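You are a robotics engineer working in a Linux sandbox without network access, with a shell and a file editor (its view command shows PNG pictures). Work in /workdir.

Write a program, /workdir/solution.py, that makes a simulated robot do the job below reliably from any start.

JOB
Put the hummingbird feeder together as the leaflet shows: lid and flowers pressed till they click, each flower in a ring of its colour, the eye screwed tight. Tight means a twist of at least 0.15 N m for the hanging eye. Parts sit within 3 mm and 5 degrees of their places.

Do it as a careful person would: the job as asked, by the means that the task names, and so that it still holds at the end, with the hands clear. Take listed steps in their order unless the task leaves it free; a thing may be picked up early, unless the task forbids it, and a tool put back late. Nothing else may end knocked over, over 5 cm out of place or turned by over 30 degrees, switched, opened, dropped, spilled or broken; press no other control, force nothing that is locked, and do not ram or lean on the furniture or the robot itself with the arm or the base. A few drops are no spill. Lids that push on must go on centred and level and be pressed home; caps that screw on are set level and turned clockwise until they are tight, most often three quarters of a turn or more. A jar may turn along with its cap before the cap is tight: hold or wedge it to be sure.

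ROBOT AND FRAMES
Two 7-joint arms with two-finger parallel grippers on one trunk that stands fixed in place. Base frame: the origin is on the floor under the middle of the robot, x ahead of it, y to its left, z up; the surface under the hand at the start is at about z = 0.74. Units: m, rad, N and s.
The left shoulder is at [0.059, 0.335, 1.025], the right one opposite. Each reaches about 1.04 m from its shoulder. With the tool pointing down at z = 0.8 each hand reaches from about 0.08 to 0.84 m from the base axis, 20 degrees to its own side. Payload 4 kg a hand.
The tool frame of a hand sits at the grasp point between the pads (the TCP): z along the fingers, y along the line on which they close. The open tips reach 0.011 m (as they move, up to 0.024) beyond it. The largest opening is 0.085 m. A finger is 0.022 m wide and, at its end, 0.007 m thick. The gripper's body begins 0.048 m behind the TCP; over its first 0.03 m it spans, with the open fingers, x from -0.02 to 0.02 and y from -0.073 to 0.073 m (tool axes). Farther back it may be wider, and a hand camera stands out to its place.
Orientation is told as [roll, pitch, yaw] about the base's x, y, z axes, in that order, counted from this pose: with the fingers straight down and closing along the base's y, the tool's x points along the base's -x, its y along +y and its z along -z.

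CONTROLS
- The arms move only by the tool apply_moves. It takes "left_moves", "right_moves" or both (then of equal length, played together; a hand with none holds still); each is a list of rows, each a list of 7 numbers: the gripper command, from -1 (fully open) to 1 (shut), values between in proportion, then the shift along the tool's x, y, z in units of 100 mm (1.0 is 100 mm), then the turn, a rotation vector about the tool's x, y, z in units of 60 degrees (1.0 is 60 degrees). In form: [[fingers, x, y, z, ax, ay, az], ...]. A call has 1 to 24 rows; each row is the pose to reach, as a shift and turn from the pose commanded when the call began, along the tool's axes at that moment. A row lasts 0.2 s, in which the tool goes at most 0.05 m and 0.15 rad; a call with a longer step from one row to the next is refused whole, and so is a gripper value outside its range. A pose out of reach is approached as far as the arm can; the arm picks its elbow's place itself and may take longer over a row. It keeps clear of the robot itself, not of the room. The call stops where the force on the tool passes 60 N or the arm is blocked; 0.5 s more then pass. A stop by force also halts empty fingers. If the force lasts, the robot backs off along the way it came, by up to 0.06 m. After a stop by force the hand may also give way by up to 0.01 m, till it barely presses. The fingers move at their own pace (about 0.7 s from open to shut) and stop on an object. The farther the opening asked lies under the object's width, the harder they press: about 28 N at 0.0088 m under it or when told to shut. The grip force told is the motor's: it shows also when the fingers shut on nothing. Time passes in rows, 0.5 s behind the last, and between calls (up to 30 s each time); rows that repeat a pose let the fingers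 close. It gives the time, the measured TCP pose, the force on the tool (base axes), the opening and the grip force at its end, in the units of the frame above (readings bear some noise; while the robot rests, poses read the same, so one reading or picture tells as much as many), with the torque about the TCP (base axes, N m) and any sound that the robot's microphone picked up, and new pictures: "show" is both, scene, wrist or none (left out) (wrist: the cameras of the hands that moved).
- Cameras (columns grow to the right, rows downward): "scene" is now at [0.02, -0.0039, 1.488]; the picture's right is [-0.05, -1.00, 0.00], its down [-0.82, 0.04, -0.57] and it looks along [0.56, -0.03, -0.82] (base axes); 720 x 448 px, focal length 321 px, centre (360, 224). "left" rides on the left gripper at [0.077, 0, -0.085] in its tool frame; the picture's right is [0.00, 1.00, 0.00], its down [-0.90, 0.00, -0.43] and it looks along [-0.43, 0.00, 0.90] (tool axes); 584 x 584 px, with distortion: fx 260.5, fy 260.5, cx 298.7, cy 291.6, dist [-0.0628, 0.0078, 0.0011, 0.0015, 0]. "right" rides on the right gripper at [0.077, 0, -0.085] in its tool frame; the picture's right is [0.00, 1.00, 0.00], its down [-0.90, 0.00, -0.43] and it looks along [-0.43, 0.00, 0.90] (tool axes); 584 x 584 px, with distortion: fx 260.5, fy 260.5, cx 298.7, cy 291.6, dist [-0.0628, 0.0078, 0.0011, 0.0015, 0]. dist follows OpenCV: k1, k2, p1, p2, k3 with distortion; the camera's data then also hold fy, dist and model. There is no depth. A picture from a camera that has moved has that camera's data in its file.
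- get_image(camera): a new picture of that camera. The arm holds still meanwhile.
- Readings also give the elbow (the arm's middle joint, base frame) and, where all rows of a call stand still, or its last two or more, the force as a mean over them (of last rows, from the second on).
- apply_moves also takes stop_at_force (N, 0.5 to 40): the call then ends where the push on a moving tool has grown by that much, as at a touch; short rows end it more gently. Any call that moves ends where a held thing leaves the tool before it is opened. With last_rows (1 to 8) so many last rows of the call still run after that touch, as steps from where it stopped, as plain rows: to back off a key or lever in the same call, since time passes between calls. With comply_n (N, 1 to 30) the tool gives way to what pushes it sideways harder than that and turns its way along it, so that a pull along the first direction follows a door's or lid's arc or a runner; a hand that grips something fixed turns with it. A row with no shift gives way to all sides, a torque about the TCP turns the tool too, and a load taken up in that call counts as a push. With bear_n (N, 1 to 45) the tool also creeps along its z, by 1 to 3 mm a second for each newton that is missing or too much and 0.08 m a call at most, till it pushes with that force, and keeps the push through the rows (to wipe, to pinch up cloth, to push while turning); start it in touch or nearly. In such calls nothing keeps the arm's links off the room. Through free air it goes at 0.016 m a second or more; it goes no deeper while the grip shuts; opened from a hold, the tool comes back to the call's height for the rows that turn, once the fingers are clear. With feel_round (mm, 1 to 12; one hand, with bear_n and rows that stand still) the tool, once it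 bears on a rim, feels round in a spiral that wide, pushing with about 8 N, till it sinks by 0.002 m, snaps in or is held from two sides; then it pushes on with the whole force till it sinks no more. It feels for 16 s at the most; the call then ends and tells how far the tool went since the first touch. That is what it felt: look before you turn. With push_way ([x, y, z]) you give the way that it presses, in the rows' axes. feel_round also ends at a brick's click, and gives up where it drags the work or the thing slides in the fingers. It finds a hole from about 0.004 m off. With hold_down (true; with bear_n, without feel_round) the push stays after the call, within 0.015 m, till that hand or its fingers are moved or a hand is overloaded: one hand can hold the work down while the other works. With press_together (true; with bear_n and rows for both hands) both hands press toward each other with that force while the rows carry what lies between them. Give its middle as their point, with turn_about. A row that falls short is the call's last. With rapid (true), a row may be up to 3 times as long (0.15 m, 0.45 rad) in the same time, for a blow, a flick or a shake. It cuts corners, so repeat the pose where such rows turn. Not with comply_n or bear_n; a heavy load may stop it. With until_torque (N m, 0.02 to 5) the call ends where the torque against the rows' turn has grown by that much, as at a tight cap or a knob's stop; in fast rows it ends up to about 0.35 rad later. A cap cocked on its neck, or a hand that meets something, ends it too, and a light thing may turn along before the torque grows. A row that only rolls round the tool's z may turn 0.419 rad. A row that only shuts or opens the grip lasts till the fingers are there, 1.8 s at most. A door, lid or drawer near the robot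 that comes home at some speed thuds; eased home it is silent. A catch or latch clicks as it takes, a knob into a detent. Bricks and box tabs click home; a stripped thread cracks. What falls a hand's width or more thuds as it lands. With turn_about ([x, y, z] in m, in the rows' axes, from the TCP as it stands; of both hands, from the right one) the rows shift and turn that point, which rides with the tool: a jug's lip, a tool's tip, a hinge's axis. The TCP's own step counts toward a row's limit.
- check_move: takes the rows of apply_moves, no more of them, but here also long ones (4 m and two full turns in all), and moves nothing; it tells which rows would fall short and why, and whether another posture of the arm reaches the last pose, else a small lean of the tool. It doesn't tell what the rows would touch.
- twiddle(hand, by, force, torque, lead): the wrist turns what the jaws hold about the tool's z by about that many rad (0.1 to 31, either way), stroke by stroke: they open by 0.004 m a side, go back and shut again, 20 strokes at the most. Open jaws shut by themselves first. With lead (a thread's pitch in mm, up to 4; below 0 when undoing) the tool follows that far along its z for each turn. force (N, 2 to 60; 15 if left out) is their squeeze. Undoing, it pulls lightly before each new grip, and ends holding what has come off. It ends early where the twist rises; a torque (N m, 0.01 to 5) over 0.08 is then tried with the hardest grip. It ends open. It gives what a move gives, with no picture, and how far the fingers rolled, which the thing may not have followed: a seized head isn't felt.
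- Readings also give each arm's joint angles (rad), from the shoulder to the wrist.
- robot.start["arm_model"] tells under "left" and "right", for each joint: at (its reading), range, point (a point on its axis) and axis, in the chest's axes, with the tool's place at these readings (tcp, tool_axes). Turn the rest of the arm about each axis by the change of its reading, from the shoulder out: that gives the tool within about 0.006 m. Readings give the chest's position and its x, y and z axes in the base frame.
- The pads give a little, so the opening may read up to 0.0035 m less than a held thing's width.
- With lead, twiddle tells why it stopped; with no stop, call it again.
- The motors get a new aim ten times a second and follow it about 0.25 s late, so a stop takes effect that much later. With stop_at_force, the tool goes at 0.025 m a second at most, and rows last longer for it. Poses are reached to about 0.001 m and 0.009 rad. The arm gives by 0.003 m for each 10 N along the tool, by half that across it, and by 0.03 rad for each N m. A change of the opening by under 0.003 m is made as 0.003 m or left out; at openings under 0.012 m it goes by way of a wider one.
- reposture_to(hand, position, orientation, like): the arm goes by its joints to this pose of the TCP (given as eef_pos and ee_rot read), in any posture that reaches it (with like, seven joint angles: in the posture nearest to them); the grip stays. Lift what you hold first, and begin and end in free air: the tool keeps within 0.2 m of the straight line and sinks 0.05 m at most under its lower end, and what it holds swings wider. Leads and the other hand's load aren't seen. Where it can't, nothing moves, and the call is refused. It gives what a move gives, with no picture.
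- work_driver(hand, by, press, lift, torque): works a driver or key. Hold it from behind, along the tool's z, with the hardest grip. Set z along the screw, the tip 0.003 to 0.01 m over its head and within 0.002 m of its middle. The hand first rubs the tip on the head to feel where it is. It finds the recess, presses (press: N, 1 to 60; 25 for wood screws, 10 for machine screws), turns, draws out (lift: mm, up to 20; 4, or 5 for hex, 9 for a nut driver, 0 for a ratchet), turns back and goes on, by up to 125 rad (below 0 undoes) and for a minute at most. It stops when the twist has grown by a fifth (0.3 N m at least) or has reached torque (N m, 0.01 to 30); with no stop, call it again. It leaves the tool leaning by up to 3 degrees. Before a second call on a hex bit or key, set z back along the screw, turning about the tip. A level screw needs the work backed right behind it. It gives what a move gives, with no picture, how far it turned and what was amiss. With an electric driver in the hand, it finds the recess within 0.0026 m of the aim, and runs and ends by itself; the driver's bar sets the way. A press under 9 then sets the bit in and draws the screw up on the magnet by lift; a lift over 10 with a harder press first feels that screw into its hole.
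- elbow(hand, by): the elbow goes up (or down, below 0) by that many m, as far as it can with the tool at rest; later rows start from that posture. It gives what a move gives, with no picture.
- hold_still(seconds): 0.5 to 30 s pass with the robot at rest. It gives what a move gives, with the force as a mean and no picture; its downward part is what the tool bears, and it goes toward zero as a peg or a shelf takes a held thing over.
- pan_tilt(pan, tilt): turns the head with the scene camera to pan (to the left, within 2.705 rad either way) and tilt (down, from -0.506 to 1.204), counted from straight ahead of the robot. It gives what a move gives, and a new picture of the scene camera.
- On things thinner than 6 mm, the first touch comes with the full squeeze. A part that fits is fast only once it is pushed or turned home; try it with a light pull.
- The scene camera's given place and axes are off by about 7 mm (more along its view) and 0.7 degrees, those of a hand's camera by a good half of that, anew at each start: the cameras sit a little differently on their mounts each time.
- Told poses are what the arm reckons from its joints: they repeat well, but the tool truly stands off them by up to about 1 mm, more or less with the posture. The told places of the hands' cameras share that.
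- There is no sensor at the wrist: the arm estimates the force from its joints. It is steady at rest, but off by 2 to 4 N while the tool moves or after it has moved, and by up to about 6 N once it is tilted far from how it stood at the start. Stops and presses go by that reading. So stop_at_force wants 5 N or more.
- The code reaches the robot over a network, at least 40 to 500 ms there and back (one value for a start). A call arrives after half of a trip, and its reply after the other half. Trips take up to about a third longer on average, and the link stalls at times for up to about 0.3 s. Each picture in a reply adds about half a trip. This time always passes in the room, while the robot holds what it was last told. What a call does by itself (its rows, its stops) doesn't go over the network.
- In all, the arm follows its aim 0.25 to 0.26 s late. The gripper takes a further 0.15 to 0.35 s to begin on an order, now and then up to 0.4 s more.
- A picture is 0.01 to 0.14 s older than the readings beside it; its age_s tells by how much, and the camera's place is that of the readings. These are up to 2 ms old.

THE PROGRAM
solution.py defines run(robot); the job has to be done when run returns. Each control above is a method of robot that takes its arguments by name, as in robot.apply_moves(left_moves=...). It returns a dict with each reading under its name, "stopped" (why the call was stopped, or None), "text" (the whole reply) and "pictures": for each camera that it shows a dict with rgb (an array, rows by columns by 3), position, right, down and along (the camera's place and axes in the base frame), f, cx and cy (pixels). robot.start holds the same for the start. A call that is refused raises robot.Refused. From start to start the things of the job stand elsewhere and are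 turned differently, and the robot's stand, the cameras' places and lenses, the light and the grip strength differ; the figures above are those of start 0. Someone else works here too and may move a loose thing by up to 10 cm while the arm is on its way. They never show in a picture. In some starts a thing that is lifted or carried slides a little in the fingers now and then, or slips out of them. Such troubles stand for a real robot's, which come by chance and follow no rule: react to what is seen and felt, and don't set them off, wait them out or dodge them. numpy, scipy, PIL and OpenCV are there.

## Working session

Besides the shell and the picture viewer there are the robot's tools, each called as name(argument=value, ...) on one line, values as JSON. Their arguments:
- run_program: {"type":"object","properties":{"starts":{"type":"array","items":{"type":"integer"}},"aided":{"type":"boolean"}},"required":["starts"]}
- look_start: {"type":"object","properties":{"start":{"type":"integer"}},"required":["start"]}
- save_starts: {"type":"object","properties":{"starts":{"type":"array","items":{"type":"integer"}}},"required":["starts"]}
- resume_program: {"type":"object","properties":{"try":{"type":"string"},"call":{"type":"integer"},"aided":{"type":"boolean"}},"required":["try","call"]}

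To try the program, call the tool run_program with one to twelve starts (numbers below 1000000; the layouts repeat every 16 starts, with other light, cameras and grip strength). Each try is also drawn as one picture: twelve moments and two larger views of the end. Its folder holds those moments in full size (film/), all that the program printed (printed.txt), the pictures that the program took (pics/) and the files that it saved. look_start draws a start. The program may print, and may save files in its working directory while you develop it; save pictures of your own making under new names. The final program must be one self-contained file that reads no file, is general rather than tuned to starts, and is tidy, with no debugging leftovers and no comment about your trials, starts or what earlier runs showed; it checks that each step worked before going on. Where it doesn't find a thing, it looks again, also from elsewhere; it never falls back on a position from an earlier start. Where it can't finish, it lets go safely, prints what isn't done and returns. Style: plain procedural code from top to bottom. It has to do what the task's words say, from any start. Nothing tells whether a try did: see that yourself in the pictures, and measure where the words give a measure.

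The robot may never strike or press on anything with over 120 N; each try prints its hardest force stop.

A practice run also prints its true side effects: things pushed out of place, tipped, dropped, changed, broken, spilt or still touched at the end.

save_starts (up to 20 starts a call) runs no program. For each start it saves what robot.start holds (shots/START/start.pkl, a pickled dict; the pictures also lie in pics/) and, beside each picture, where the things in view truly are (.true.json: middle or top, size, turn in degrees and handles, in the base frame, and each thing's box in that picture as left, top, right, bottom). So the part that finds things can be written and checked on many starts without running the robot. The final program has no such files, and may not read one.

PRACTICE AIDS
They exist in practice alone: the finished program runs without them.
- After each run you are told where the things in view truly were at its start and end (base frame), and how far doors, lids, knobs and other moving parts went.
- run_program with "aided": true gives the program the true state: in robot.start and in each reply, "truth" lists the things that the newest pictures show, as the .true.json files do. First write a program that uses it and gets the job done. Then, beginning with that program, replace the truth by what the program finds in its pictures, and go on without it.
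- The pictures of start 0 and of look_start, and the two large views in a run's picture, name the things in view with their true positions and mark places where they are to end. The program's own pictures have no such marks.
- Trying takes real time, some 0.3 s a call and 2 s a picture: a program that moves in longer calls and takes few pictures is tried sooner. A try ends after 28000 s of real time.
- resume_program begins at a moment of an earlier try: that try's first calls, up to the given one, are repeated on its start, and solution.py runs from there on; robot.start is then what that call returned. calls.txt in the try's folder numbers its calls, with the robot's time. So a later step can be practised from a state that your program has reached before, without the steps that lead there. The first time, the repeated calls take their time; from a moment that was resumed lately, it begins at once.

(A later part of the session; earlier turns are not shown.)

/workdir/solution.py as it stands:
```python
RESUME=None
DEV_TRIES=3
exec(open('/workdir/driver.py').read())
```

```bash
cd /workdir && cat src/70*.py src/80*.py; cat driver.py; cat res.sh
```

```text
# ---------------------------------------------------------------- handling

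def descend(hand, tool, force=7, beyond=0.0):
    """Goes down gently to the pose, or so far beyond it, and stops at a touch. Returns how far above the pose the
    tool then is. A brush from the side also stops the tool, so it goes on for as long as it gets any farther."""
    while True:
        before = pose_of(hand)[2, 3]
        stopped = move(hand, shifted(tool, -beyond * UP), step=0.005, stop_at_force=force)
        above = pose_of(hand)[2, 3] - tool[2, 3]
        if not stopped or above < 0.002 or before - pose_of(hand)[2, 3] < 0.001:
            return above


def shut_on(hand, kind, pose, width, tilt=0.0):
    """Shuts the fingers on a part that has that pose in the tool's frame, and checks that they have it."""
    set_opening(hand, 0)
    if abs(width_of(hand) - width + 0.001) > 0.004:
        set_opening(hand, width + GAPE)
        raise Trouble(f"the {hand} hand didn't get the {kind}")
    bot.held[hand] = SimpleNamespace(kind=kind, pose=pose, width=width, tilt=tilt)


def let_go(hand):
    bot.held[hand] = None
    set_opening(hand, width_of(hand) + RELEASE)


def look_again(hand, thing):
    """A last look at a part from just above, since it may have been moved."""
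    views, leeway = [look(hand)], np.array([0.003, 0.003, 0, 0, 0, 0])
    if thing.kind in LARGE:
        pose = measure_round(views, thing.kind, thing.pose, 3 * leeway)
    else:
        evidence = evidence_of(views, thing.kind, middle_of(thing.kind, thing.pose), 0.0005)
        pose, score = refined(evidence, thing.kind, thing.pose, leeway)
        pose = pose if score > 0.6 else None
    if pose is None or apart(pose, thing.pose) > 0.006:
        raise Trouble(f"the {thing.kind} is no longer where it was")
    thing.pose = pose


def take_hold(hand, thing, grip, width, tilt=0.0):
    bot.missed.append(thing.pose)
    travel(hand, *way_to(None, thing.pose @ grip))
    set_opening(hand, width + GAPE)
    go(hand, shifted(thing.pose @ grip, 0.06 * UP))
    look_again(hand, thing)
    tool = thing.pose @ grip
    go(hand, shifted(tool, 0.04 * UP), tolerance=0.0006)
    above = descend(hand, tool)
    if above > 0.003:
        bot.bounds.append(apply(pose_of(hand), box_points(hand_boxes(width + GAPE)[[0, 3]], 2).reshape(-1, 3)))
        raise Trouble(f"the {hand} hand met something beside the {thing.kind}")
    shut_on(hand, thing.kind, inv(shifted(tool, above * UP)) @ thing.pose, width, tilt)
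    bot.missed.pop()
    forget(thing)


def pass_on(giver, offer, grip):
    """The other hand takes the part over in the air."""
    taker, held = OTHER[giver], bot.held[giver]
    offering, taking = offer @ inv(held.pose), offer @ grip
    travel(giver, drawn_back(offering), offering)
    travel(taker, drawn_back(taking), taking, alone=False)
    set_opening(taker, PARTS[held.kind].width + GAPE + 0.004)
    go(giver, offering, tolerance=0.0007)
    try:
        go(taker, shifted(taking, 0.035 * offer[:3, 2]), tolerance=0.0007)
        go(taker, taking, step=0.005, stop_at_force=8)
        shut_on(taker, held.kind, inv(grip), PARTS[held.kind].width)
        let_go(giver)
    finally:
        empty = giver if bot.held[taker] else taker
        move(empty, drawn_back(pose_of(empty)))
        park(empty)


def fetch(thing):
    """Takes a part by its upper end. Returns the hand that has it."""
    onward = seat_costs(thing.kind)
    hand, grip, width, by_foot = plan_pick(thing, onward)
    take_hold(hand, thing, grip, width, tilt_of(thing.pose) * by_foot)
    go(hand, shifted(pose_of(hand), 0.03 * UP), step=0.01)
    rise(hand)
    if by_foot:
        pass_on(hand, *plan_pass(hand, onward))
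        return OTHER[hand]
    return hand


def measure_hold(hand, view):
    """Corrects where the held part sits in the fingers."""
    held, tool = bot.held[hand], pose_of(hand)
    mark = PARTS[held.kind].mark
    if mark:
        expected = apply(tool @ held.pose, mark[0] * UP)
        centre, clarity = round_centre(unmasked(view), expected, *mark[1:], 0.007)
        if clarity > 0.45:
            held.pose = inv(tool) @ shifted(tool @ held.pose, centre - expected)


def nearest_seat(kind, pose):
    return min(seats_of(kind), key=lambda seat: apart(seat, pose) + 0.01 * norm(rotvec_of(inv(seat) @ pose)))


def aim_at_seat(hand):
    """Carries the held part to the feeder, and measures both from there. Returns the tool's pose for the seat."""
    held = bot.held[hand]
    for _ in range(3):
        cost, seat = best_seat(hand, held.kind, inv(held.pose))
        if not np.isfinite(cost):
            raise Trouble(f"the {hand} hand can't reach a free seat for the {held.kind}")
        way = way_to(held.kind, seat @ inv(held.pose))
        height = apply(way[0], CAMERA_IN_TOOL)[2]
        aside = max((0.23 if held.kind == "lid" else 0.11) - 0.25 * (FULL_LEAN - np.arcsin(way[0][2, 0])), 0)
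        looks = {turn: camera_over(bot.feeder[:3, 3], height, way[0], *(aside * heading(turn))[:2])
                 for turn in (0.0, -0.6, 0.6, -1.2, 1.2)}
        travel_easiest(hand, [(abs(turn), [pose] + way) for turn, pose in looks.items()])
        view = look(hand)
        measure_hold(hand, view)
        if held.kind == "lid":
            dish = shifted(measure_dish(view), PARTS["lid"].seat * UP)
            bot.feeder = dish if apart(dish, bot.feeder) > 0.005 else bot.feeder
        else:
            bot.ports.update({port: True for port, full in measure_feeder(view).items() if full})
        if seats_of(held.kind) and apart(nearest_seat(held.kind, seat), seat) < 0.015:
            return nearest_seat(held.kind, seat) @ inv(held.pose)
    raise Trouble("the feeder doesn't stay put")


def lower(hand, tool):
    """Lowers the held part over the rod or into its port until it touches. Returns how far above its seat it is."""
    part = PARTS[bot.held[hand].kind]
    entry = shifted(tool, (part.entry + 0.007) * UP)
    go(hand, shifted(tool, (ROD_TOP + 0.02 - TABLE - part.seat) * UP))
    if descend(hand, entry) < 0.002:
        go(hand, entry, tolerance=0.0003)
    return descend(hand, tool, beyond=0.008)


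def feel_for_hole(hand, tool):
    """Feels round until the held part slips on. Returns the tool's pose for the seat, as corrected by that."""
    rest(hand, 4, bear_n=8, feel_round=4, push_way=(-pose_of(hand)[2, :3]).tolist())
    bot.aim[hand] = pose_of(hand)
    return shifted(tool, (pose_of(hand) - tool)[:3, 3] * [1, 1, 0])


def put_in_seat(hand):
    """Seats the held part, presses it home if it is to click, and lets go. Returns whether it is surely home."""
    kind = bot.held[hand].kind
    part = PARTS[kind]
    for _ in range(3):
        tool = aim_at_seat(hand)
        bot.sounds = ""
        above = lower(hand, tool)
        if -0.004 < above - part.entry < 0.01:
            tool = feel_for_hole(hand, tool)
            above = descend(hand, tool, beyond=0.008)
        if -0.006 < above < part.entry - 0.004:
            for force in (part.click, 1.6 * part.click):
                if part.click and "snap" not in bot.sounds:
                    above = descend(hand, shifted(tool, -0.006 * UP), force, beyond=0.008) - 0.006
            let_go(hand)
            rise(hand)
            return "snap" in bot.sounds if part.click else above < 0.0025
        rise(hand)
    raise Trouble(f"the {kind} doesn't go into its seat")


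def press_home(kind, seat):
    """Presses on a part in its seat with the finger tips, astride the rod. Returns whether it ends at its height."""
    part = PARTS[kind]
    opening, around = 0.0 if kind in FLOWERS else part.width - 0.007, obstacles()
    top = np.append(seat[:2, 3], TABLE + part.seat + np.vstack(SHAPES[kind])[:, 2].max())
    options = [(hand, way_to(None, tips_on(top, bearing, 0 if kind in FLOWERS else 0.35, opening)))
               for hand, bearing in product(bot.calibrated, ALL_ROUND)]
    hand, way = min(options, key=lambda option: strain(*option, opening, around))
    travel(hand, *way)
    set_opening(hand, opening)
    go(hand, shifted(way[1], (ROD_TOP + 0.01 - top[2]) * UP), tolerance=0.0005)
    above = descend(hand, way[1], beyond=0.008)
    if part.click and -0.006 < above < 0.01:
        above = descend(hand, shifted(way[1], -0.008 * UP), 1.6 * part.click, beyond=0.008) - 0.008
    rise(hand)
    return abs(above) < 0.003


def put_down(hand):
    """Sets the held part down on a free spot of the table, where both hands can reach it if there is room."""
    held, around = bot.held[hand], obstacles()
    radius = norm(np.vstack(SHAPES[held.kind]), axis=1).max()
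    spots = [np.array([x, y, TABLE]) for x, y in product(np.arange(0.32, 0.61, 0.04), np.arange(-0.28, 0.4, 0.04))]
    spots.sort(key=lambda spot: 10 * max(radius + 0.04 - norm((around - spot)[:, :2], axis=1).min(), 0)
               + norm(spot[:2] - [0.45, 0]))
    for spot in spots:
        poses = [resting(held.kind, spot, held.tilt, turn) for turn in ALL_ROUND]
        ways = [way_to(None, pose @ inv(held.pose)) for pose in poses]
        costs = [strain(hand, way, width_of(hand) + RELEASE, around) for way in ways]
        if min(costs) < 15:
            way = travel_easiest(hand, list(zip(costs, ways)))
            descend(hand, way[1], 6, beyond=0.005)
            let_go(hand)
            return rise(hand)
    raise Trouble(f"there is no room to put the {held.kind} down")


# ---------------------------------------------------------------- the eye

def hold_feeder(hand):
    """Presses the feeder onto the table with shut fingers, which come in from the side onto a flower's head."""
    ways = []
    for top, turn in product(ports_of(bot.feeder, 0.0235), (0, -0.3, 0.3)):
        tool = tips_on(top, bearing_of(top - bot.feeder[:3, 3]) + turn, -0.9, 0)
        above = shifted(tool, 0.018 * UP)
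        ways.append((5 * abs(turn), [above @ frame([0, 0, -0.13]), above, tool]))
    set_opening(hand, 0)
    _, above, tool = travel_easiest(hand, ways, alone=False)
    go(hand, above, tolerance=0.001)
    if abs(descend(hand, tool, beyond=0.008)) > 0.005:
        raise Trouble("the fingers didn't land on a flower")
    rest(hand, 6, bear_n=22, hold_down=True, push_way=(-tool[2, :3]).tolist())


def release_feeder(hand):
    bot.aim[hand] = pose_of(hand)
    if pose_of(hand)[2, 3] < ROD_TOP:
        move(hand, shifted(pose_of(hand), 0.03 * UP), step=0.01)
        move(hand, pose_of(hand) @ frame([0, 0, -0.13]))
    park(hand)


def roll(hand, angle, step, lead=THREAD_PITCH, **options):
    """Turns the tool about its own axis, clockwise from above, following the thread.
    Returns whether a rising twist stopped it."""
    turns = np.linspace(0, angle, int(abs(angle) / step) + 2)[1:]
    stopped = play(hand, [(lead * turn / (2 * np.pi) * UP, turn * UP) for turn in turns], **options)
    bot.aim[hand] = pose_of(hand)
    return "torque" in str(stopped)


def screw_down(hand):
    """Turns the eye, half a turn at a time, until the twist stops the wrist. The stop has to come a second time,
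    in a slow turn with slack fingers, which starts with no twist at all."""
    start = pose_of(hand)
    for stroke in range(1, 21):
        done = 0
        while done < np.pi - 0.1:
            if roll(hand, np.pi - done, 0.25 if stroke < 11 else 0.14, until_torque=TIGHT):
                set_opening(hand, 0.011)
                if roll(hand, 0.7, 0.05, until_torque=TIGHT):
                    return
                set_opening(hand, 0)
                done = wrapped(bearing_of((inv(start) @ pose_of(hand))[:3, 0]) - np.pi / 2) + np.pi / 2
            else:
                done = np.pi
        set_opening(hand, 0.045)
        roll(hand, -np.pi, 0.4, lead=0)
        go(hand, shifted(start, -min(stroke, 12) * THREAD_PITCH / 2 * UP), tolerance=0.0006)
        set_opening(hand, 0)
        if not 0.002 < width_of(hand) < 0.012:
            raise Trouble("the eye is no longer between the fingers")
    raise Trouble("the eye turns without getting tight")


def fit_eye(pose):
    """Sets the eye on the rod, unless it stands there in that pose already, and screws it tight."""
    if pose is None:
        hand = fetch(find("eye"))
        tool = aim_at_seat(hand)
        above = lower(hand, tool)
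        if not -0.006 < above < 0.014:
            raise Trouble("the eye doesn't meet the rod")
    else:
        thing, above = loose("eye", pose), 0
        hand, grip, width, _ = plan_pick(thing, {(hand, 0): 0 for hand in HANDS}, stays=True)
        take_hold(hand, thing, grip, width)
    try:
        hold_feeder(OTHER[hand])
        if above > 0.0005:
            descend(hand, feel_for_hole(hand, tool), beyond=0.008)
        bot.held[hand] = None
        screw_down(hand)
    finally:
        if pose is not None or not bot.held[hand]:
            let_go(hand)
        release_feeder(OTHER[hand])
    rise(hand)
    pose = find_on_feeder("eye")
    if pose is None:
        raise Trouble("the eye doesn't show on the rod")
    bot.fitted.append(("eye", inv(bot.feeder) @ pose))


# ---------------------------------------------------------------- the steps

def get_ready():
    """Checks the hands' cameras on the lid: one while it lies on the table, the other once it is on the dish."""
    if not bot.calibrated:
        if not known("lid"):
            survey(wide=True)
        if not known("lid"):
            raise Trouble("no lid is to be seen")
        lid = known("lid")[0].pose
        calibrate(nearer_hand(lid[:3, 3]), lid)
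        bot.bounds.append(work_area())
    elif bot.fitted and len(bot.calibrated) == 1:
        calibrate(OTHER[bot.calibrated[0]], bot.feeder)


def settle(kind, pose, home=False):
    """Makes sure that a part which shows on the feeder sits right, and counts it as fitted if so."""
    if kind == "perch" and norm(rotvec_of(inv(nearest_seat(kind, pose)) @ pose)) > np.radians(3.5):
        return False
    if not home and not press_home(kind, pose):
        return False
    bot.fitted.append((kind, inv(bot.feeder) @ pose))
    forget(*[thing for thing in bot.things if thing.kind not in to_do()])
    return True


def fit(kind):
    """Fits the next part. After a mishap it may be on the feeder already, so that is looked at first."""
    upset = not bot.surveyed
    if upset:
        survey()
    get_ready()
    pose = find_on_feeder(kind) if upset and not known("dish") else None
    if kind == "eye":
        return fit_eye(pose)
    if pose is not None and settle(kind, pose):
        return
    if kind == "lid" and pose is None:
        dish = find("dish")
        bot.feeder = shifted(dish.pose, PARTS["lid"].seat * UP)
        forget(dish)
    if kind in FLOWERS and pose is not None:
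        bot.things.append(loose(kind, pose))
    home = put_in_seat(fetch(find(kind) if pose is None or kind in FLOWERS else loose(kind, pose)))
    pose = find_on_feeder(kind)
    if pose is None or not settle(kind, pose, home):
        raise Trouble(f"the {kind} doesn't sit right")


def recover():
    """Gets both hands empty and into free air after something went wrong."""
    bot.surveyed = False
    bot.aim = {hand: pose_of(hand) for hand in HANDS}
    for hand in HANDS:
        rise(hand)
    for hand in HANDS:
        if bot.held[hand]:
            put_down(hand)


def withdraw():
    """Ends with empty hands that are clear of the work. A part that found no better spot is set down where it is."""
    for hand in HANDS:
        if bot.held[hand]:
            descend(hand, shifted(pose_of(hand), (TABLE - pose_of(hand)[2, 3]) * UP), 6)
            let_go(hand)
        park(hand)


def tried(action, *arguments):
    """Does the action, and tells what went wrong if something did. Returns whether it worked."""
    try:
        action(*arguments)
    except (Trouble, bot.robot.Refused) as trouble:
        print(f"Trouble: {trouble}.")
        return False
    return True


def run(robot):
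    vars(bot).update(robot=robot, reply=robot.start, sounds="", held=dict.fromkeys(HANDS),
                     opening=dict.fromkeys(HANDS, FULL_OPENING), mount=dict.fromkeys(HANDS, np.eye(4)), calibrated=[],
                     surveyed=False, things=[], bounds=[], missed=[],
                     feeder=frame([0.5, 0, TABLE + PARTS["lid"].seat]), fitted=[], ports={})
    bot.aim = {hand: pose_of(hand) for hand in HANDS}
    assemble()


def assemble():
    mishaps = Counter()
    while to_do() and mishaps[len(bot.fitted)] < TRIES:
        kind = to_do()[0]
        if not any(bot.held.values()) and tried(fit, kind):
            print(f"The {kind} is in place.")
        else:
            mishaps[len(bot.fitted)] += 1
            tried(recover)
    for _ in range(3):
        if tried(withdraw):
            break
    print("Not done: " + ", ".join(to_do()) + "." if to_do() else "The feeder is complete.")
# development driver: runs the program with logging and comparisons against the truth
import copy,traceback,os
exec(open('/workdir/dev.py').read())
exec(source())
_run=run
TRIES=globals().get('DEV_TRIES',TRIES)
G=globals()
def _truth(kind,near=None):
    for e in P.log[::-1][:3]:
        T=[t for t in e['truth'] or [] if NAMES.get(t['name'])==kind]
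        if T: return min(T,key=lambda t:norm(np.array(t['centre'])-near)) if near is not None else T[0]
def _cmp(kind,pose):
    c=apply(pose,np.array([0,0,(np.vstack(SHAPES[kind])[:,2].max())/2]))
    t=_truth(kind,c); s=f"{kind} at {c.round(3)} tilt {np.degrees(tilt_of(pose)):.0f} turn {np.degrees(bearing_of(pose[:3,0])):.0f}"
    if t: s+=f" | err {((c-t['centre'])*1000).round(1)} true tilt {t['tilt']} yaw {t['yaw']}"
    return s
def _d(tool): return 'b%d l%d'%(np.degrees(bearing_of(tool[:3,0])),np.degrees(np.arcsin(tool[2,0])))
def _wrap(name,after=None,before=None,tag=None):
    f=G[name]
    def g(*a,**k):
        old=P.tag
        if tag: P.tag=tag(*a,**k)
        if before: before(*a,**k)
        try: r=f(*a,**k)
        finally: P.tag=old
        if after:
            try: after(r,*a,**k)
            except Trouble: raise
            except Exception: traceback.print_exc()
        return r
    G[name]=g
class Done(BaseException): pass
def _state(kind):
    st={k:v for k,v in vars(bot).items() if k not in('robot','reply')}
    pickle.dump(st,open(f'state_{P.n}.pkl','wb')); print(f"== #{P.n} t={bot.reply['clock']:.0f} {kind}")
    if len(bot.fitted)>=G.get('UNTIL',99): raise Done
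def _examined(r,thing): print('  examine',r,_cmp(thing.kind,thing.pose))
def _ms(r,views,kind,place): print(f'     match {kind} {r[1]:.3f} tilt {np.degrees(tilt_of(r[0])):.0f} z {points_of(kind,r[0])[:,2].min():.4f}')
def _hold(r,hand,view):
    h=bot.held[hand]; print('  held',_cmp(h.kind,pose_of(hand)@h.pose),'moved',((pose_of(hand)@h.pose-pose_of(hand)@G['_h0'])[:3,3]*1000).round(1))
def _drop(where):
    # DROPS: list of (kind, where[, dx, dy, dz]); the fingers open there once, as if the part had slipped
    def f(r,hand,*a,**k):
        for d in G.get('DROPS',[]):
            if bot.held[hand] and d[0]==bot.held[hand].kind and d[1]==where:
                G['DROPS'].remove(d)
                if len(d)>2: go(hand,nudged(pose_of(hand),np.array((list(d[2:])+[0]*6)[:6],float)))
                print('  DROP',d,pose_of(hand)[:3,3]); h,bot.held[hand]=bot.held[hand],None
                set_opening(hand,h.width+0.006); rest(hand,3); bot.held[hand]=h; set_opening(hand,0); rest(hand,3)
                return
    return f
def _instrument():
    _wrap('fit',before=_state)
    _wrap('survey',tag=lambda **k:'survey',after=lambda r,**k:print('  survey',k or '',[(t.kind[:6],*t.pose[:2,3].round(2).tolist()) for t in bot.things]))
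    _wrap('calibrate',tag=lambda *a:'calibrate',after=lambda r,h,l:print('  mount',h,(bot.mount[h][:3,3]*1000).round(1),(rotvec_of(bot.mount[h])*1000).round(1)))
    _wrap('examine',tag=lambda t:'examine '+t.kind,after=_examined)
    _wrap('match_small',after=_ms)
    _wrap('look_again',tag=lambda h,t:'again '+t.kind,after=lambda r,h,t:print('  again',_cmp(t.kind,t.pose)))
    _wrap('take_hold',before=lambda h,t,g,*a:print('  pick',h,_d(t.pose@g)),after=lambda r,h,*a:print('  width',width_of(h)))
    _wrap('aim_at_seat',tag=lambda h:'aim '+bot.held[h].kind,after=lambda r,h:print('  aim',h,_d(r),_cmp('lid',bot.feeder) if bot.fitted else _cmp('dish',shifted(bot.feeder,-.026*UP))))
    _wrap('measure_hold',before=lambda h,v:G.update(_h0=bot.held[h].pose),after=_hold)
    _wrap('lower',after=lambda r,*a:print(f'  lower above {r*1000:.1f}'))
    _wrap('find_on_feeder',tag=lambda k:'confirm '+k,after=lambda r,k:print('  on feeder',r is not None and _cmp(k,r),''.join(str(int(bot.ports.get(p,2))) for p in range(6))))
    _wrap('press_home',tag=lambda *a:'press',after=lambda r,*a:print('  press',r))
    _wrap('pass_on',tag=lambda *a:'pass')
    _wrap('carry_to',after=lambda r,h,t:r or print('     CARRY FAILED',h,straight_way(h,t) is not None,pose_of(h)[:3,3],t[:3,3],_d(pose_of(h)),_d(t),bot.reply[h+'_joint angles']))
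    _wrap('roll',before=lambda *a,**k:G.update(_rolls=G.get('_rolls',0)+(a[1]<0)),after=lambda r,h,a,*x,**k:(r or 0<a<1) and print(f'     roll {a:.2f} stroke',G['_rolls'],pose_of(h)[:3,3],bot.reply[h+'_ft_force'],bot.reply[h+'_ft_torque'],width_of(h),r))
    _wrap('rise',after=_drop('rise')); _wrap('aim_at_seat',after=_drop('aim')); _wrap('lower',after=_drop('lower')); _wrap('carry_to',after=_drop('carry'))
    if 'HOOK' in G: HOOK()
def _final():
    for e in P.log[::-1][:1]:
        T={}
        for t in e['truth'] or []:
            if t['name'] in NAMES: T.setdefault(NAMES[t['name']],[]).append(t)
        if 'lid' in T:
            l=T['lid'][0]; print('FINAL',[(k[:3],round(1000*norm(np.subtract(t['centre'],l['centre'])[:2])),round(1000*t['centre'][2]),t['tilt'],*([round(wrapped(t['yaw']-l['yaw'],120))] if k=='perch' else [])) for k in T for t in T[k]])
def run(robot):
    global P
    P=Proxy(robot,globals().get('VERBOSE',1)); P.n=globals().get('CALL',0)
    P.extra=lambda h:dict(mount=bot.mount.get(h),held=copy.deepcopy(bot.held.get(h)),feeder=bot.feeder)
    _instrument()
    try:
        if RESUME:
            vars(bot).update(pickle.load(open(RESUME,'rb')),robot=P,reply=robot.start)
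            if 'left_eef_pos' not in robot.start: bot.reply=P.hold_still(seconds=0.5)
            G.get('MAIN',assemble)()
        else: _run(P)
    except Done: pass
    finally:
        _final(); print('cpu',time.process_time(),'clock',P.last['clock'],'calls',P.n); P.save()
#!/bin/bash
# res.sh RUN STATE CALL [extra]
if [ "$1" = none ]; then printf "RESUME=None\n$2\nexec(open('/workdir/driver.py').read())\n" > /workdir/solution.py
else printf "RESUME='$(ls -d /workdir/runs/$1*)/state_$2.pkl'\nCALL=${3:-$2}\n$4\nexec(open('/workdir/driver.py').read())\n" > /workdir/solution.py; fi
cat /workdir/solution.py
```

```bash
cd /workdir && cat src/*.py > /tmp/all.py && (python -m pyflakes /tmp/all.py 2>&1 || true) && python -c "import ast;ast.parse(open('/tmp/all.py').read())" && awk 'length>120{print FILENAME": "FNR}' src/*.py; cat dev.py; cat ed.py; nproc; ./res.sh none "DEV_TRIES=3"
```

```text
python3.13: No module named pyflakes
src/25_shapes.py: 33
src/60_planning.py: 133
import glob,pickle,time,json,os
import numpy as np
np.set_printoptions(precision=4,suppress=True,linewidth=170)
def source(): return ''.join(open(f).read() for f in sorted(glob.glob('/workdir/src/*.py')))
class Proxy:
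    def __init__(s,robot,verbose=1):
        s._r=robot; s.start=robot.start; s.Refused=robot.Refused; s.log=[]; s.last=robot.start; s.verbose=verbose; s.n=0; s.tag=''; s.extra=lambda h:{}
    def __getattr__(s,name):
        f=getattr(s._r,name)
        def g(**kw):
            s.n+=1
            try: r=f(**kw)
            except s.Refused as e:
                s.n-=1; print('      REFUSED',name,str(e)[:300],{k:np.round(v,2).tolist() for k,v in kw.items() if k in('position','like')},s.last.get(str(kw.get('hand'))+'_joint angles')); raise
            if 'left_eef_pos' in r: s.last=r
            for c,p in (r.get('pictures') or {}).items():
                s.log.append(dict(n=s.n,tag=s.tag,h=c,pic=p,r={k:v for k,v in s.last.items() if k not in('pictures','text','arm_model','truth')},truth=r.get('truth'),**s.extra(c)))
            if name!='get_image' and name!='check_move':
                h=kw.get('hand') or ('left' if 'left_moves' in kw else 'right')
                extra={k:v for k,v in r.items() if k not in s.start and 'joints allow' not in k and 'mean force' not in k and k not in('pictures','truth') and not k.startswith('stopped') and 'still pressing' not in k and 'stops so far' not in k}
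                if s.verbose>1 or (s.verbose and (r['stopped'] or extra)):
                    opt={k:v for k,v in kw.items() if k in('stop_at_force','bear_n','feel_round','until_torque')}
                    print(f"    #{s.n} {r['clock']:.1f} {name[:5]} {h[0]} p",r[h+'_eef_pos'],'F',r[h+'_ft_force'],'w',r[h+'_gripper_width'],r[h+'_grasp_force'],opt or '',(r['stopped'] or '').replace('the force on the tool changed by as much as was asked','FORCE').split('; the commanded')[0][:130],extra or '')
            return r
        return g
    def save(s):
        import cv2
        for e in s.log:
            if 'rgb' in e['pic']:
                p=dict(e['pic']); p['png']=cv2.imencode('.png',p.pop('rgb'))[1]; e['pic']=p
        pickle.dump(s.log,open('log.pkl','wb'))
def load(run):
    import cv2
    L=pickle.load(open(glob.glob(f'/workdir/runs/{run}*')[0]+'/log.pkl','rb'))
    for e in L:
        if 'png' in e['pic']: e['pic']['rgb']=cv2.imdecode(e['pic'].pop('png'),1)
    return L
NAMES={'feeder dish':'dish','red feeder lid':'lid','yellow feeder flower':'yellow flower','white feeder flower':'white flower','perch ring':'perch','spacer tube':'spacer','ant moat':'moat','hanging eye':'eye'}
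def mkview(G,pic,r,h,mount=None,held=None):
    from types import SimpleNamespace as NS
    G['bot'].reply=r; G['bot'].held={h:held}; G['bot'].mount={h:np.eye(4) if mount is None else mount}
    G['bot'].robot=NS(get_image=lambda camera:{'pictures':{h:pic}})
    return G['look'](h)
def sub(f,a,b):
    import glob
    f=glob.glob(f'/workdir/src/{f}*')[0] if f[0].isdigit() else f
    s=open(f).read(); assert s.count(a)==1,(f,s.count(a),a); open(f,'w').write(s.replace(a,b))
def func(f,name,new):
    import glob,re
    f=glob.glob(f'/workdir/src/{f}*')[0]
    s=open(f).read(); m=re.search(r'^def '+name+r'\(.*?(?=^def |^# -----|\Z)',s,re.S|re.M); assert m,name
    tail='\n\n\n' if m.group(0).endswith('\n\n\n') else '\n'
    open(f,'w').write(s[:m.start()]+(new.strip('\n')+tail if new.strip() else '')+s[m.end():])
2
RESUME=None
DEV_TRIES=3
exec(open('/workdir/driver.py').read())
```

run_program(starts=[1,2,5,6], aided=true)

```text
start 1: the program ran to its end; ended at 1309 s after 660 calls; force stops 0; side effects: none; picture: runs/032_start1/film.png
truly, at the start (base frame, m): feeder dish middle [0.469, -0.045, 0.8], turned 148.0 degrees; perch ring middle [0.463, -0.291, 0.746], turned -156.0 degrees; spacer tube middle [0.705, -0.129, 0.757], turned -175.0 degrees; ant moat middle [0.683, -0.255, 0.752], turned 85.0 degrees; red feeder lid middle [0.466, 0.231, 0.752], turned 65.0 degrees; yellow feeder flower middle [0.636, -0.021, 0.752], turned -9.0 degrees; white feeder flower middle [0.677, 0.348, 0.752], turned -173.0 degrees; yellow feeder flower middle [0.653, -0.183, 0.752], turned -21.0 degrees; white feeder flower middle [0.616, 0.266, 0.752], turned -153.0 degrees; yellow feeder flower middle [0.563, 0.096, 0.752], turned -35.0 degrees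; white feeder flower middle [0.684, 0.024, 0.752], turned 155.0 degrees; hanging eye middle [0.68, -0.079, 0.749], turned 69.0 degrees; flower rack middle [0.71, 0.17, 0.748], turned -90.0 degrees
truly, at the end (base frame, m): feeder dish middle [0.472, -0.045, 0.8], turned 146.0 degrees; perch ring middle [0.463, -0.291, 0.746], turned -156.0 degrees; spacer tube middle [0.705, -0.129, 0.757], turned -175.0 degrees; ant moat middle [0.683, -0.255, 0.752], turned 85.0 degrees; red feeder lid middle [0.472, -0.045, 0.778], turned 178.0 degrees; yellow feeder flower middle [0.495, -0.089, 0.777], turned 108.0 degrees; white feeder flower middle [0.445, -0.087, 0.777], turned -148.0 degrees; yellow feeder flower middle [0.499, -0.003, 0.777], turned -96.0 degrees; white feeder flower middle [0.522, -0.047, 0.777], turned -153.0 degrees; yellow feeder flower middle [0.422, -0.043, 0.777], turned -53.0 degrees; white feeder flower middle [0.449, -0.001, 0.777], turned 97.0 degrees; hanging eye middle [0.68, -0.079, 0.749], turned 69.0 degrees; lamp crown middle [0.5, -0.525, 0.776], turned -90.0 degrees
  #367 710.6 apply l p [0.4421, -0.0903, 0.8084] F [0.3, 0.8, -0.3] w 0.0255 28.8 {'stop_at_force': 7} stopped in row 3 (left hand): FORCE 
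  lower above 2.9
    #368 712.0 apply l p [0.4419, -0.0904, 0.8072] F [0.3, 0.3, 0.1] w 0.0255 28.1 {'stop_at_force': 18} stopped in row 4 (left hand): FORCE {'heard': 'snap'}
    #369 713.5 apply l p [0.4419, -0.0905, 0.8072] F [-0.4, 0.1, -0.1] w 0.0255 28.4 {'stop_at_force': 18} stopped in row 4 (left hand): FORCE 
  on feeder white flower at [ 0.445 -0.086  0.777] tilt 0 turn 0 | err [-0.4  0.7 -0. ] true tilt 0 yaw -148.0 111111
The white flower is in place.
== #379 t=735 perch
  examine False perch at [ 0.463 -0.291  0.747] tilt 0 turn 0 | err [0.2 0.1 1. ] true tilt 0 yaw -156.0
  survey {'wide': False} [('perch', 0.46, -0.29), ('spacer', 0.58, -0.48), ('eye', 0.68, -0.08), ('spacer', 0.7, -0.13), ('moat', 0.68, -0.26)]
  survey {'wide': True} [('perch', 0.46, -0.29), ('eye', 0.68, -0.08), ('spacer', 0.7, -0.13), ('moat', 0.68, -0.26)]
Trouble: no perch is to be seen.
== #453 t=878 perch
  survey  [('perch', 0.46, -0.29), ('spacer', 0.58, -0.48), ('eye', 0.68, -0.08), ('spacer', 0.7, -0.13), ('moat', 0.68, -0.26)]
  on feeder False 111111
  examine False perch at [ 0.463 -0.291  0.747] tilt 0 turn 0 | err [0.1 0.4 1. ] true tilt 0 yaw -156.0
  survey {'wide': False} [('perch', 0.46, -0.29), ('spacer', 0.58, -0.48), ('eye', 0.68, -0.08), ('spacer', 0.7, -0.13), ('moat', 0.68, -0.26)]
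  survey {'wide': True} [('perch', 0.46, -0.29), ('eye', 0.68, -0.08), ('spacer', 0.7, -0.13), ('moat', 0.68, -0.26)]
Trouble: no perch is to be seen.
== #555 t=1089 perch
  survey  [('perch', 0.46, -0.29), ('spacer', 0.58, -0.48), ('eye', 0.68, -0.08), ('spacer', 0.71, -0.12), ('moat', 0.68, -0.26)]
  on feeder False 111111
  examine False perch at [ 0.464 -0.291  0.747] tilt 0 turn 0 | err [ 1.5 -0.4  1. ] true tilt 0 yaw -156.0
  survey {'wide': False} [('perch', 0.46, -0.29), ('eye', 0.68, -0.08), ('spacer', 0.7, -0.13), ('moat', 0.68, -0.26)]
  survey {'wide': True} [('perch', 0.46, -0.29), ('eye', 0.68, -0.08), ('spacer', 0.7, -0.13), ('moat', 0.68, -0.26)]
Trouble: no perch is to be seen.
Not done: perch, spacer, moat, eye.
FINAL [('dis', 0, 800, 0), ('per', 246, 746, 0, 26), ('spa', 248, 757, 0), ('moa', 298, 752, 0), ('lid', 0, 778, 0), ('yel', 50, 777, 0), ('yel', 50, 777, 0), ('yel', 50, 777, 0), ('whi', 50, 777, 0), ('whi', 50, 777, 0), ('whi', 50, 777, 0), ('eye', 211, 749, 108)]
cpu 42.647772583 clock 1309.2 calls 659

start 2: the program ran to its end; ended at 1781 s after 840 calls; force stops 0; side effects: none; picture: runs/032_start2/film.png
truly, at the start (base frame, m): feeder dish middle [0.488, -0.02, 0.8], turned -107.0 degrees; perch ring middle [0.367, -0.265, 0.746], turned 99.0 degrees; spacer tube middle [0.642, -0.112, 0.757], turned -8.0 degrees; ant moat middle [0.641, -0.214, 0.752], turned -129.0 degrees; red feeder lid middle [0.546, 0.243, 0.752], turned -26.0 degrees; yellow feeder flower middle [0.684, 0.299, 0.752], turned 151.0 degrees; white feeder flower middle [0.588, 0.103, 0.752], turned -91.0 degrees; yellow feeder flower middle [0.733, 0.063, 0.752], turned -79.0 degrees; white feeder flower middle [0.702, 0.383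, 0.752], turned 63.0 degrees; yellow feeder flower middle [0.61, 0.0, 0.752], turned 71.0 degrees; white feeder flower middle [0.67, 0.056, 0.752], turned 147.0 degrees; hanging eye middle [0.76, -0.274, 0.749], turned 128.0 degrees; flower rack middle [0.71, 0.17, 0.748], turned -90.0 degrees
truly, at the end (base frame, m): feeder dish middle [0.497, -0.021, 0.8], turned -110.0 degrees; perch ring middle [0.497, -0.022, 0.782], turned 73.0 degrees; ant moat middle [0.497, -0.021, 0.837], turned -117.0 degrees; red feeder lid middle [0.497, -0.021, 0.778], turned 73.0 degrees; yellow feeder flower middle [0.531, -0.058, 0.777], turned 101.0 degrees; white feeder flower middle [0.463, 0.015, 0.777], turned -137.0 degrees; yellow feeder flower middle [0.511, 0.026, 0.777], turned 143.0 degrees; white feeder flower middle [0.545, -0.01, 0.777], turned -103.0 degrees; yellow feeder flower middle [0.448, -0.032, 0.777], turned 69.0 degrees; white feeder flower middle [0.482, -0.069, 0.777], turned -124.0 degrees; hanging eye middle [0.497, -0.021, 0.872], turned 120.0 degrees; lamp crown middle [0.5, -0.525, 0.776], turned -90.0 degrees
 yaw -116.0 111111
    #691 1454.7 apply r p [0.4986, -0.0239, 0.8733] F [-1.5, 0.4, 1.4] w 0.0493 0.0 {'stop_at_force': 7} stopped in row 7 (right hand): FORCE 
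  press True
The moat is in place.
== #692 t=1456 eye
     match eye 0.892 tilt 108 z 0.7400
  examine True eye at [ 0.759 -0.275  0.75 ] tilt 108 turn 129 | err [-0.8 -0.9  1. ] true tilt 108 yaw 128.0
  pick right b-141 l-17
  again eye at [ 0.76  -0.272  0.75 ] tilt 108 turn 129 | err [0.2 1.6 1. ] true tilt 108 yaw 128.0
  width 0.026
  held eye at [ 0.418 -0.023  0.895] tilt 0 turn 179 | err [-0.6  0.1  1.1] true tilt 0 yaw 179.0 moved [0. 0. 0.]
  aim left b0 l0 lid at [ 0.494 -0.025  0.778] tilt 0 turn -46 | err [-0.9 -1.4  0. ] true tilt 0 yaw 74.0
    #733 1531.6 apply l p [0.4939, -0.0259, 0.9095] F [-1.5, 0.0, 1.4] w 0.0055 38.2 {'stop_at_force': 7} stopped in row 4 (left hand): FORCE 
    #734 1532.9 apply l p [0.4938, -0.0255, 0.9096] F [-0.8, 0.1, 1.9] w 0.0055 38.3 {'stop_at_force': 7} stopped in row 3 (left hand): FORCE 
  lower above 5.0
    #739 1545.1 apply r p [0.4777, -0.0851, 0.8132] F [0.0, -0.8, 0.5] w 0.0 30.8 {'stop_at_force': 7} stopped in row 7 (right hand): FORCE 
    #741 1564.4 apply l p [0.4931, -0.0217, 0.9073] F [0.6, 1.3, 9.1] w 0.0059 38.6 {'bear_n': 8, 'feel_round': 4}  {'the left tool went since the first touch': [-0.0006, 0.004, -0.0021]}
    #742 1565.8 apply l p [0.494, -0.021, 0.9069] F [-1.2, -1.0, 1.2] w 0.0059 38.4 {'stop_at_force': 7} stopped in row 3 (left hand): FORCE 
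    #819 1729.3 apply l p [0.4947, -0.0207, 0.8994] F [0.2, 0.2, 0.6] w 0.0055 39.2 {'until_torque': 0.35} stopped in row 5 (left hand): the torque grew by the amount asked 
     roll 3.14 stroke 12 [ 0.4947 -0.0207  0.8994] [0.2, 0.2, 0.6] [0.08, -0.24, 0.05] 0.0055 True
    #821 1734.2 apply l p [0.495, -0.0208, 0.8995] F [-1.8, -0.9, 2.4] w 0.0121 0.0 {'until_torque': 0.35} stopped in row 10 (left hand): the torque grew by the amount asked 
     roll 0.70 stroke 12 [ 0.495  -0.0208  0.8995] [-1.8, -0.9, 2.4] [0.2, -0.28, -0.05] 0.0121 True
  on feeder eye at [ 0.497 -0.021  0.873] tilt 0 turn 119 | err [-0.2 -0.5  1. ] true tilt 0 yaw 120.0 111111
The eye is in place.
The feeder is complete.
FINAL [('dis', 0, 800, 0), ('per', 1, 782, 0, 0), ('spa', 0, 807, 0), ('moa', 0, 837, 0), ('lid', 0, 778, 0), ('yel', 50, 777, 0), ('yel', 49, 777, 0), ('yel', 50, 777, 0), ('whi', 50, 777, 0), ('whi', 49, 777, 0), ('whi', 50, 777, 0), ('eye', 0, 872, 0)]
cpu 48.238104098 clock 1780.8 calls 840

start 5: the program ran to its end; ended at 1533 s after 694 calls; force stops 0; side effects: none; picture: runs/032_start5/film.png
truly, at the start (base frame, m): feeder dish middle [0.455, 0.044, 0.8], turned 113.0 degrees; perch ring middle [0.559, -0.199, 0.746], turned 69.0 degrees; spacer tube middle [0.577, -0.017, 0.757], turned -80.0 degrees; ant moat middle [0.774, -0.243, 0.752], turned 5.0 degrees; red feeder lid middle [0.531, 0.253, 0.752], turned -170.0 degrees; yellow feeder flower middle [0.669, 0.071, 0.752], turned 84.0 degrees; white feeder flower middle [0.758, 0.143, 0.752], turned -109.0 degrees; yellow feeder flower middle [0.796, 0.368, 0.752], turned -124.0 degrees; white feeder flower middle [0.614, 0.095, 0.752], turned 76.0 degrees; yellow feeder flower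 middle [0.681, 0.233, 0.757], turned -92.0 degrees; white feeder flower middle [0.76, -0.065, 0.752], turned 25.0 degrees; hanging eye middle [0.645, -0.021, 0.749], turned 122.0 degrees; lamp crown middle [0.5, -0.425, 0.776], turned -90.0 degrees; thumb nut middle [0.6, -0.4, 0.747], turned -90.0 degrees; thumb nut middle [0.6, -0.47, 0.747], turned -90.0 degrees; sooty cracked globe middle [0.71, -0.46, 0.795], turned -90.0 degrees
truly, at the end (base frame, m): feeder dish middle [0.452, 0.042, 0.8], turned 102.0 degrees; perch ring middle [0.453, 0.043, 0.782], turned 170.0 degrees; ant moat middle [0.452, 0.042, 0.837], turned -6.0 degrees; red feeder lid middle [0.452, 0.042, 0.778], turned -70.0 degrees; yellow feeder flower middle [0.485, 0.08, 0.777], turned -39.0 degrees; white feeder flower middle [0.435, 0.089, 0.777], turned -180.0 degrees; yellow feeder flower middle [0.469, -0.005, 0.777], turned -30.0 degrees; white feeder flower middle [0.42, 0.004, 0.777], turned 109.0 degrees; yellow feeder flower middle [0.403, 0.051, 0.777], turned -88.0 degrees; white feeder flower middle [0.501, 0.033, 0.777], turned 165.0 degrees; hanging eye middle [0.452, 0.042, 0.873], turned 45.0 degrees; lamp crown middle [0.5, -0.425, 0.776], turned -90.0 degrees; lamp tank middle [0.55, -0.62, 0.831], turned -90.0 degrees
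 aim right b-17 l38 lid at [0.457 0.041 0.778] tilt 0 turn -62 | err [ 0.3 -0.4  0. ] true tilt 0 yaw -62.0
    #538 1155.8 apply r p [0.451, 0.0425, 0.8904] F [-1.8, -0.3, 2.0] w 0.0558 31.6 {'stop_at_force': 7} stopped in row 4 (right hand): FORCE 
    #539 1157.6 apply r p [0.4508, 0.0426, 0.8789] F [-0.6, -0.2, 3.7] w 0.0558 31.9 {'stop_at_force': 7} stopped in row 5 (right hand): FORCE 
    #540 1160.1 apply r p [0.4506, 0.042, 0.8556] F [-1.7, 0.2, 2.6] w 0.0558 31.4 {'stop_at_force': 7} stopped in row 8 (right hand): FORCE 
  lower above 0.4
  on feeder moat at [0.458 0.041 0.838] tilt 0 turn 0 | err [-0.4  0.6  1. ] true tilt 0 yaw 3.0 111111
The moat is in place.
== #550 t=1185 eye
     match eye 0.895 tilt 108 z 0.7400
  examine True eye at [ 0.645 -0.022  0.75 ] tilt 108 turn 123 | err [-0.4 -0.9  1. ] true tilt 108 yaw 122.0
  pick left b-147 l0
  again eye at [ 0.644 -0.02   0.75 ] tilt 108 turn 123 | err [-0.6  0.7  1. ] true tilt 108 yaw 122.0
  width 0.0258
  held eye at [ 0.475 -0.034  0.894] tilt 0 turn 103 | err [-0.1 -0.4 -1.6] true tilt 1 yaw 103.0 moved [0. 0. 0.]
  aim right b102 l0 lid at [0.458 0.04  0.778] tilt 0 turn -62 | err [ 0.2 -0.5  0. ] true tilt 0 yaw -62.0
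    #596 1296.0 apply r p [0.458, 0.0404, 0.904] F [-1.3, 0.5, 0.5] w 0.0054 31.0 {'stop_at_force': 7} stopped in row 4 (right hand): FORCE 
  lower above -0.6
    #601 1309.8 apply l p [0.4907, 0.0929, 0.8126] F [0.2, 0.3, 0.4] w 0.0 21.8 {'stop_at_force': 7} stopped in row 7 (left hand): FORCE 
    #673 1480.8 apply r p [0.4572, 0.0394, 0.8967] F [-0.9, 2.2, 4.6] w 0.0054 30.7 {'until_torque': 0.35} stopped in row 6 (right hand): the torque grew by the amount asked 
     roll 3.14 stroke 12 [0.4572 0.0394 0.8967] [-0.9, 2.2, 4.6] [-0.19, 0.02, -0.18] 0.0054 True
    #675 1485.2 apply r p [0.4549, 0.0426, 0.8968] F [-1.5, 4.8, 3.9] w 0.0065 29.1 {'until_torque': 0.35} stopped in row 10 (right hand): the torque grew by the amount asked 
     roll 0.70 stroke 12 [0.4549 0.0426 0.8968] [-1.5, 4.8, 3.9] [0.25, 0.04, 0.45] 0.0065 True
  on feeder eye at [0.452 0.043 0.871] tilt 0 turn 45 | err [-0.1  0.6 -2. ] true tilt 0 yaw 45.0 111111
The eye is in place.
The feeder is complete.
FINAL [('dis', 0, 800, 0), ('per', 1, 782, 0, 0), ('spa', 0, 807, 0), ('moa', 0, 837, 0), ('lid', 0, 778, 0), ('yel', 50, 777, 0), ('yel', 50, 777, 0), ('yel', 50, 777, 0), ('whi', 50, 777, 0), ('whi', 50, 777, 0), ('whi', 50, 777, 0), ('eye', 0, 873, 0)]
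cpu 39.226640405 clock 1533.1 calls 694

start 6: the program ran to its end; ended at 2033 s after 931 calls; force stops 0; side effects: none; picture: runs/032_start6/film.png
truly, at the start (base frame, m): feeder dish middle [0.466, 0.143, 0.8], turned -137.0 degrees; perch ring middle [0.513, -0.079, 0.746], turned -92.0 degrees; spacer tube middle [0.732, 0.066, 0.757], turned 161.0 degrees; ant moat middle [0.751, -0.203, 0.752], turned -64.0 degrees; red feeder lid middle [0.509, 0.418, 0.752], turned -138.0 degrees; yellow feeder flower middle [0.604, 0.56, 0.752], turned -179.0 degrees; white feeder flower middle [0.685, 0.202, 0.752], turned 156.0 degrees; yellow feeder flower middle [0.772, 0.184, 0.752], turned -93.0 degrees; white feeder flower middle [0.787, 0.139, 0.752], turned -82.0 degrees; yellow feeder flower middle [0.757, 0.01, 0.752], turned 141.0 degrees; white feeder flower middle [0.724, 0.147, 0.752], turned -132.0 degrees; hanging eye middle [0.625, 0.131, 0.749], turned -45.0 degrees; flower rack middle [0.71, 0.37, 0.748], turned -90.0 degrees; lamp crown middle [0.5, -0.325, 0.776], turned -90.0 degrees; thumb nut middle [0.6, -0.3, 0.747], turned -90.0 degrees; leaflet middle [0.929, 0.16, 0.873], turned -90.0 degrees
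truly, at the end (base frame, m): perch ring middle [0.466, 0.142, 0.782], turned -36.0 degrees; spacer tube middle [0.465, 0.141, 0.807], turned 111.0 degrees; ant moat middle [0.465, 0.141, 0.837], turned -40.0 degrees; red feeder lid middle [0.465, 0.141, 0.778], turned -36.0 degrees; yellow feeder flower middle [0.506, 0.112, 0.777], turned 145.0 degrees; white feeder flower middle [0.46, 0.091, 0.777], turned -136.0 degrees; yellow feeder flower middle [0.47, 0.191, 0.777], turned -138.0 degrees; white feeder flower middle [0.424, 0.17, 0.777], turned -88.0 degrees; yellow feeder flower middle [0.419, 0.121, 0.777], turned -165.0 degrees; white feeder flower middle [0.511, 0.162, 0.777], turned 87.0 degrees; hanging eye middle [0.465, 0.141, 0.873], turned 100.0 degrees; lamp tank middle [0.55, -0.52, 0.831], turned -90.0 degrees; lamp crown middle [0.5, -0.325, 0.776], turned -90.0 degrees; clear globe middle [0.505, -0.69, 0.795], turned -90.0 degrees
d in row 3 (right hand): FORCE 
  lower above 3.5
  on feeder moat at [0.471 0.142 0.838] tilt 0 turn 0 | err [0.8 0.3 0.5] true tilt 0 yaw -33.0 111111
    #618 1306.0 apply l p [0.4731, 0.1448, 0.8723] F [-0.4, -0.4, 3.1] w 0.0493 0.4 {'stop_at_force': 7} stopped in row 7 (left hand): FORCE 
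  press True
The moat is in place.
== #619 t=1307 eye
     match eye 0.886 tilt 108 z 0.7400
  examine True eye at [0.627 0.132 0.75 ] tilt 108 turn -44 | err [1.7 1.  1. ] true tilt 108 yaw -45.0
  pick left b46 l0
  again eye at [0.627 0.132 0.75 ] tilt 108 turn -44 | err [2.2 1.1 1. ] true tilt 108 yaw -45.0
  width 0.026
     CARRY FAILED right False [ 0.5503 -0.0456  1.0179] [0.5381 0.1052 0.92  ] b0 l0 b150 l0 [-0.414, 0.803, -0.674, 1.644, -0.942, 0.965, 0.555]
  held eye at [0.539 0.105 0.895] tilt 0 turn 151 | err [-0.1  0.4 -0.9] true tilt 0 yaw 151.0 moved [0. 0. 0.]
  aim right b150 l0 lid at [0.469 0.143 0.778] tilt 0 turn -29 | err [-0.6  0.7  0. ] true tilt 0 yaw -29.0
    #662 1388.7 apply r p [0.4693, 0.143, 0.9046] F [-0.2, 0.8, 1.3] w 0.0055 21.9 {'stop_at_force': 7} stopped in row 5 (right hand): FORCE 
  lower above -0.0
    #667 1400.1 apply l p [0.4683, 0.2054, 0.8126] F [-0.5, -1.7, 5.1] w 0.0 12.8 {'stop_at_force': 7} stopped in row 6 (left hand): FORCE 
    #740 1567.2 apply r p [0.4675, 0.1436, 0.8972] F [-0.7, -2.3, 1.1] w 0.0059 22.7 {'until_torque': 0.35} stopped in row 6 (right hand): the torque grew by the amount asked 
     roll 3.14 stroke 12 [0.4675 0.1436 0.8972] [-0.7, -2.3, 1.1] [-0.04, 0.21, 0.15] 0.0059 True
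    #742 1572.0 apply r p [0.4656, 0.1446, 0.8974] F [-0.2, 3.1, 1.6] w 0.0128 16.2 {'until_torque': 0.35} stopped in row 12 (right hand): the torque grew by the amount asked 
     roll 0.70 stroke 12 [0.4656 0.1446 0.8974] [-0.2, 3.1, 1.6] [-0.17, 0.19, 0.59] 0.0128 True
  on feeder False 111111
Trouble: the eye doesn't show on the rod.
== #758 t=1608 eye
  survey  []
  on feeder False 111111
  survey {'wide': False} []
  survey {'wide': True} []
Trouble: no eye is to be seen.
== #844 t=1817 eye
  survey  []
  on feeder False 111111
  survey {'wide': False} []
  survey {'wide': True} []
Trouble: no eye is to be seen.
Not done: eye.
FINAL [('dis', 0, 800, 0), ('per', 1, 782, 0, 0), ('spa', 0, 807, 0), ('moa', 0, 837, 0), ('lid', 0, 778, 0), ('yel', 50, 777, 0), ('yel', 50, 777, 0), ('yel', 50, 777, 0), ('whi', 50, 777, 0), ('whi', 50, 777, 0), ('whi', 51, 777, 0), ('eye', 0, 873, 0)]
cpu 53.134850415 clock 2032.8 calls 930
```

```bash
cd /workdir && ls runs | tail -5; cat t_list.py t_onfeeder.py sheet.py; python t_list.py 032_start1 "examine perch"; python t_list.py 032_start6 "confirm eye"
```

```text
031_start8
032_start1
032_start2
032_start5
032_start6
import sys
from dev import load
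L=load(sys.argv[1])
print([(i,e['n'],e['h'][0],e['tag'][:16]) for i,e in enumerate(L) if len(sys.argv)<3 or sys.argv[2] in e['tag']])
import sys
exec(open('dev.py').read()); exec(source())
G=globals()
for run in eval(sys.argv[1]):
  L=load(run)
  for i,e in enumerate(L[:-1]):
    if e['tag'].startswith('confirm') and L[i+1]['tag']==e['tag'] and L[i+1]['n']==e['n']+2 and 'yellow' not in e['tag']:
        views=[mkview(G,x['pic'],x['r'],x['h'],x['mount']) for x in (L[i+1],e)]
        bot.feeder=e['feeder']; bot.fitted=[]; bot.things=[]
        try: bot.ports=measure_feeder(views[0])
        except Trouble as t: print(run,i,t); continue
        look_at_feeder=lambda:views
        seat=frame(np.append(bot.feeder[:2,3],TABLE+PARTS['perch'].seat))
        out=[k for k in ('lid','perch','spacer','moat','eye') if find_on_feeder(k) is not None]
        print(run,i,e['tag'],out,''.join(str(int(bot.ports.get(p,2))) for p in range(6)),'spokes %.2f'%spokes(views[0],seat)[1])
import sys,cv2,numpy as np
from dev import load
L=load(sys.argv[1])
idx=eval(sys.argv[2]) if len(sys.argv)>2 else range(len(L))
ims=[]
for i in idx:
    e=L[i]; im=e['pic']['rgb'][...,::-1]
    if e['h']=='scene': im=cv2.resize(im[40:332,214:506],(584,584),interpolation=cv2.INTER_CUBIC)
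    else: im=im[::-1,::-1].copy()
    cv2.putText(im,f"{i} #{e['n']} {e['h'][0]} {e['tag']}",(5,575),0,0.7,(255,255,0),2); ims.append(im)
n=4 if len(ims)>9 else 3 if len(ims)>4 else 2
while len(ims)%n: ims.append(ims[0]*0)
o=np.vstack([np.hstack(ims[i:i+n]) for i in range(0,len(ims),n)])
if n>=3: o=cv2.resize(o,None,fx=2.4/n,fy=2.4/n,interpolation=cv2.INTER_AREA)
cv2.imwrite('pics/a.png',o)
[(68, 383, 'r', 'examine perch'), (69, 385, 'r', 'examine perch'), (70, 389, 'r', 'examine perch'), (71, 391, 'r', 'examine perch'), (72, 395, 'r', 'examine perch'), (73, 397, 'r', 'examine perch'), (98, 486, 'r', 'examine perch'), (99, 488, 'r', 'examine perch'), (100, 492, 'r', 'examine perch'), (101, 494, 'r', 'examine perch'), (102, 498, 'r', 'examine perch'), (103, 500, 'r', 'examine perch'), (128, 588, 'r', 'examine perch'), (129, 590, 'r', 'examine perch'), (130, 594, 'r', 'examine perch'), (131, 596, 'r', 'examine perch'), (132, 600, 'r', 'examine perch'), (133, 602, 'r', 'examine perch')]
[(124, 756, 'l', 'confirm eye'), (125, 758, 'l', 'confirm eye'), (132, 785, 'l', 'confirm eye'), (133, 787, 'l', 'confirm eye'), (156, 869, 'l', 'confirm eye'), (157, 871, 'l', 'confirm eye')]
```

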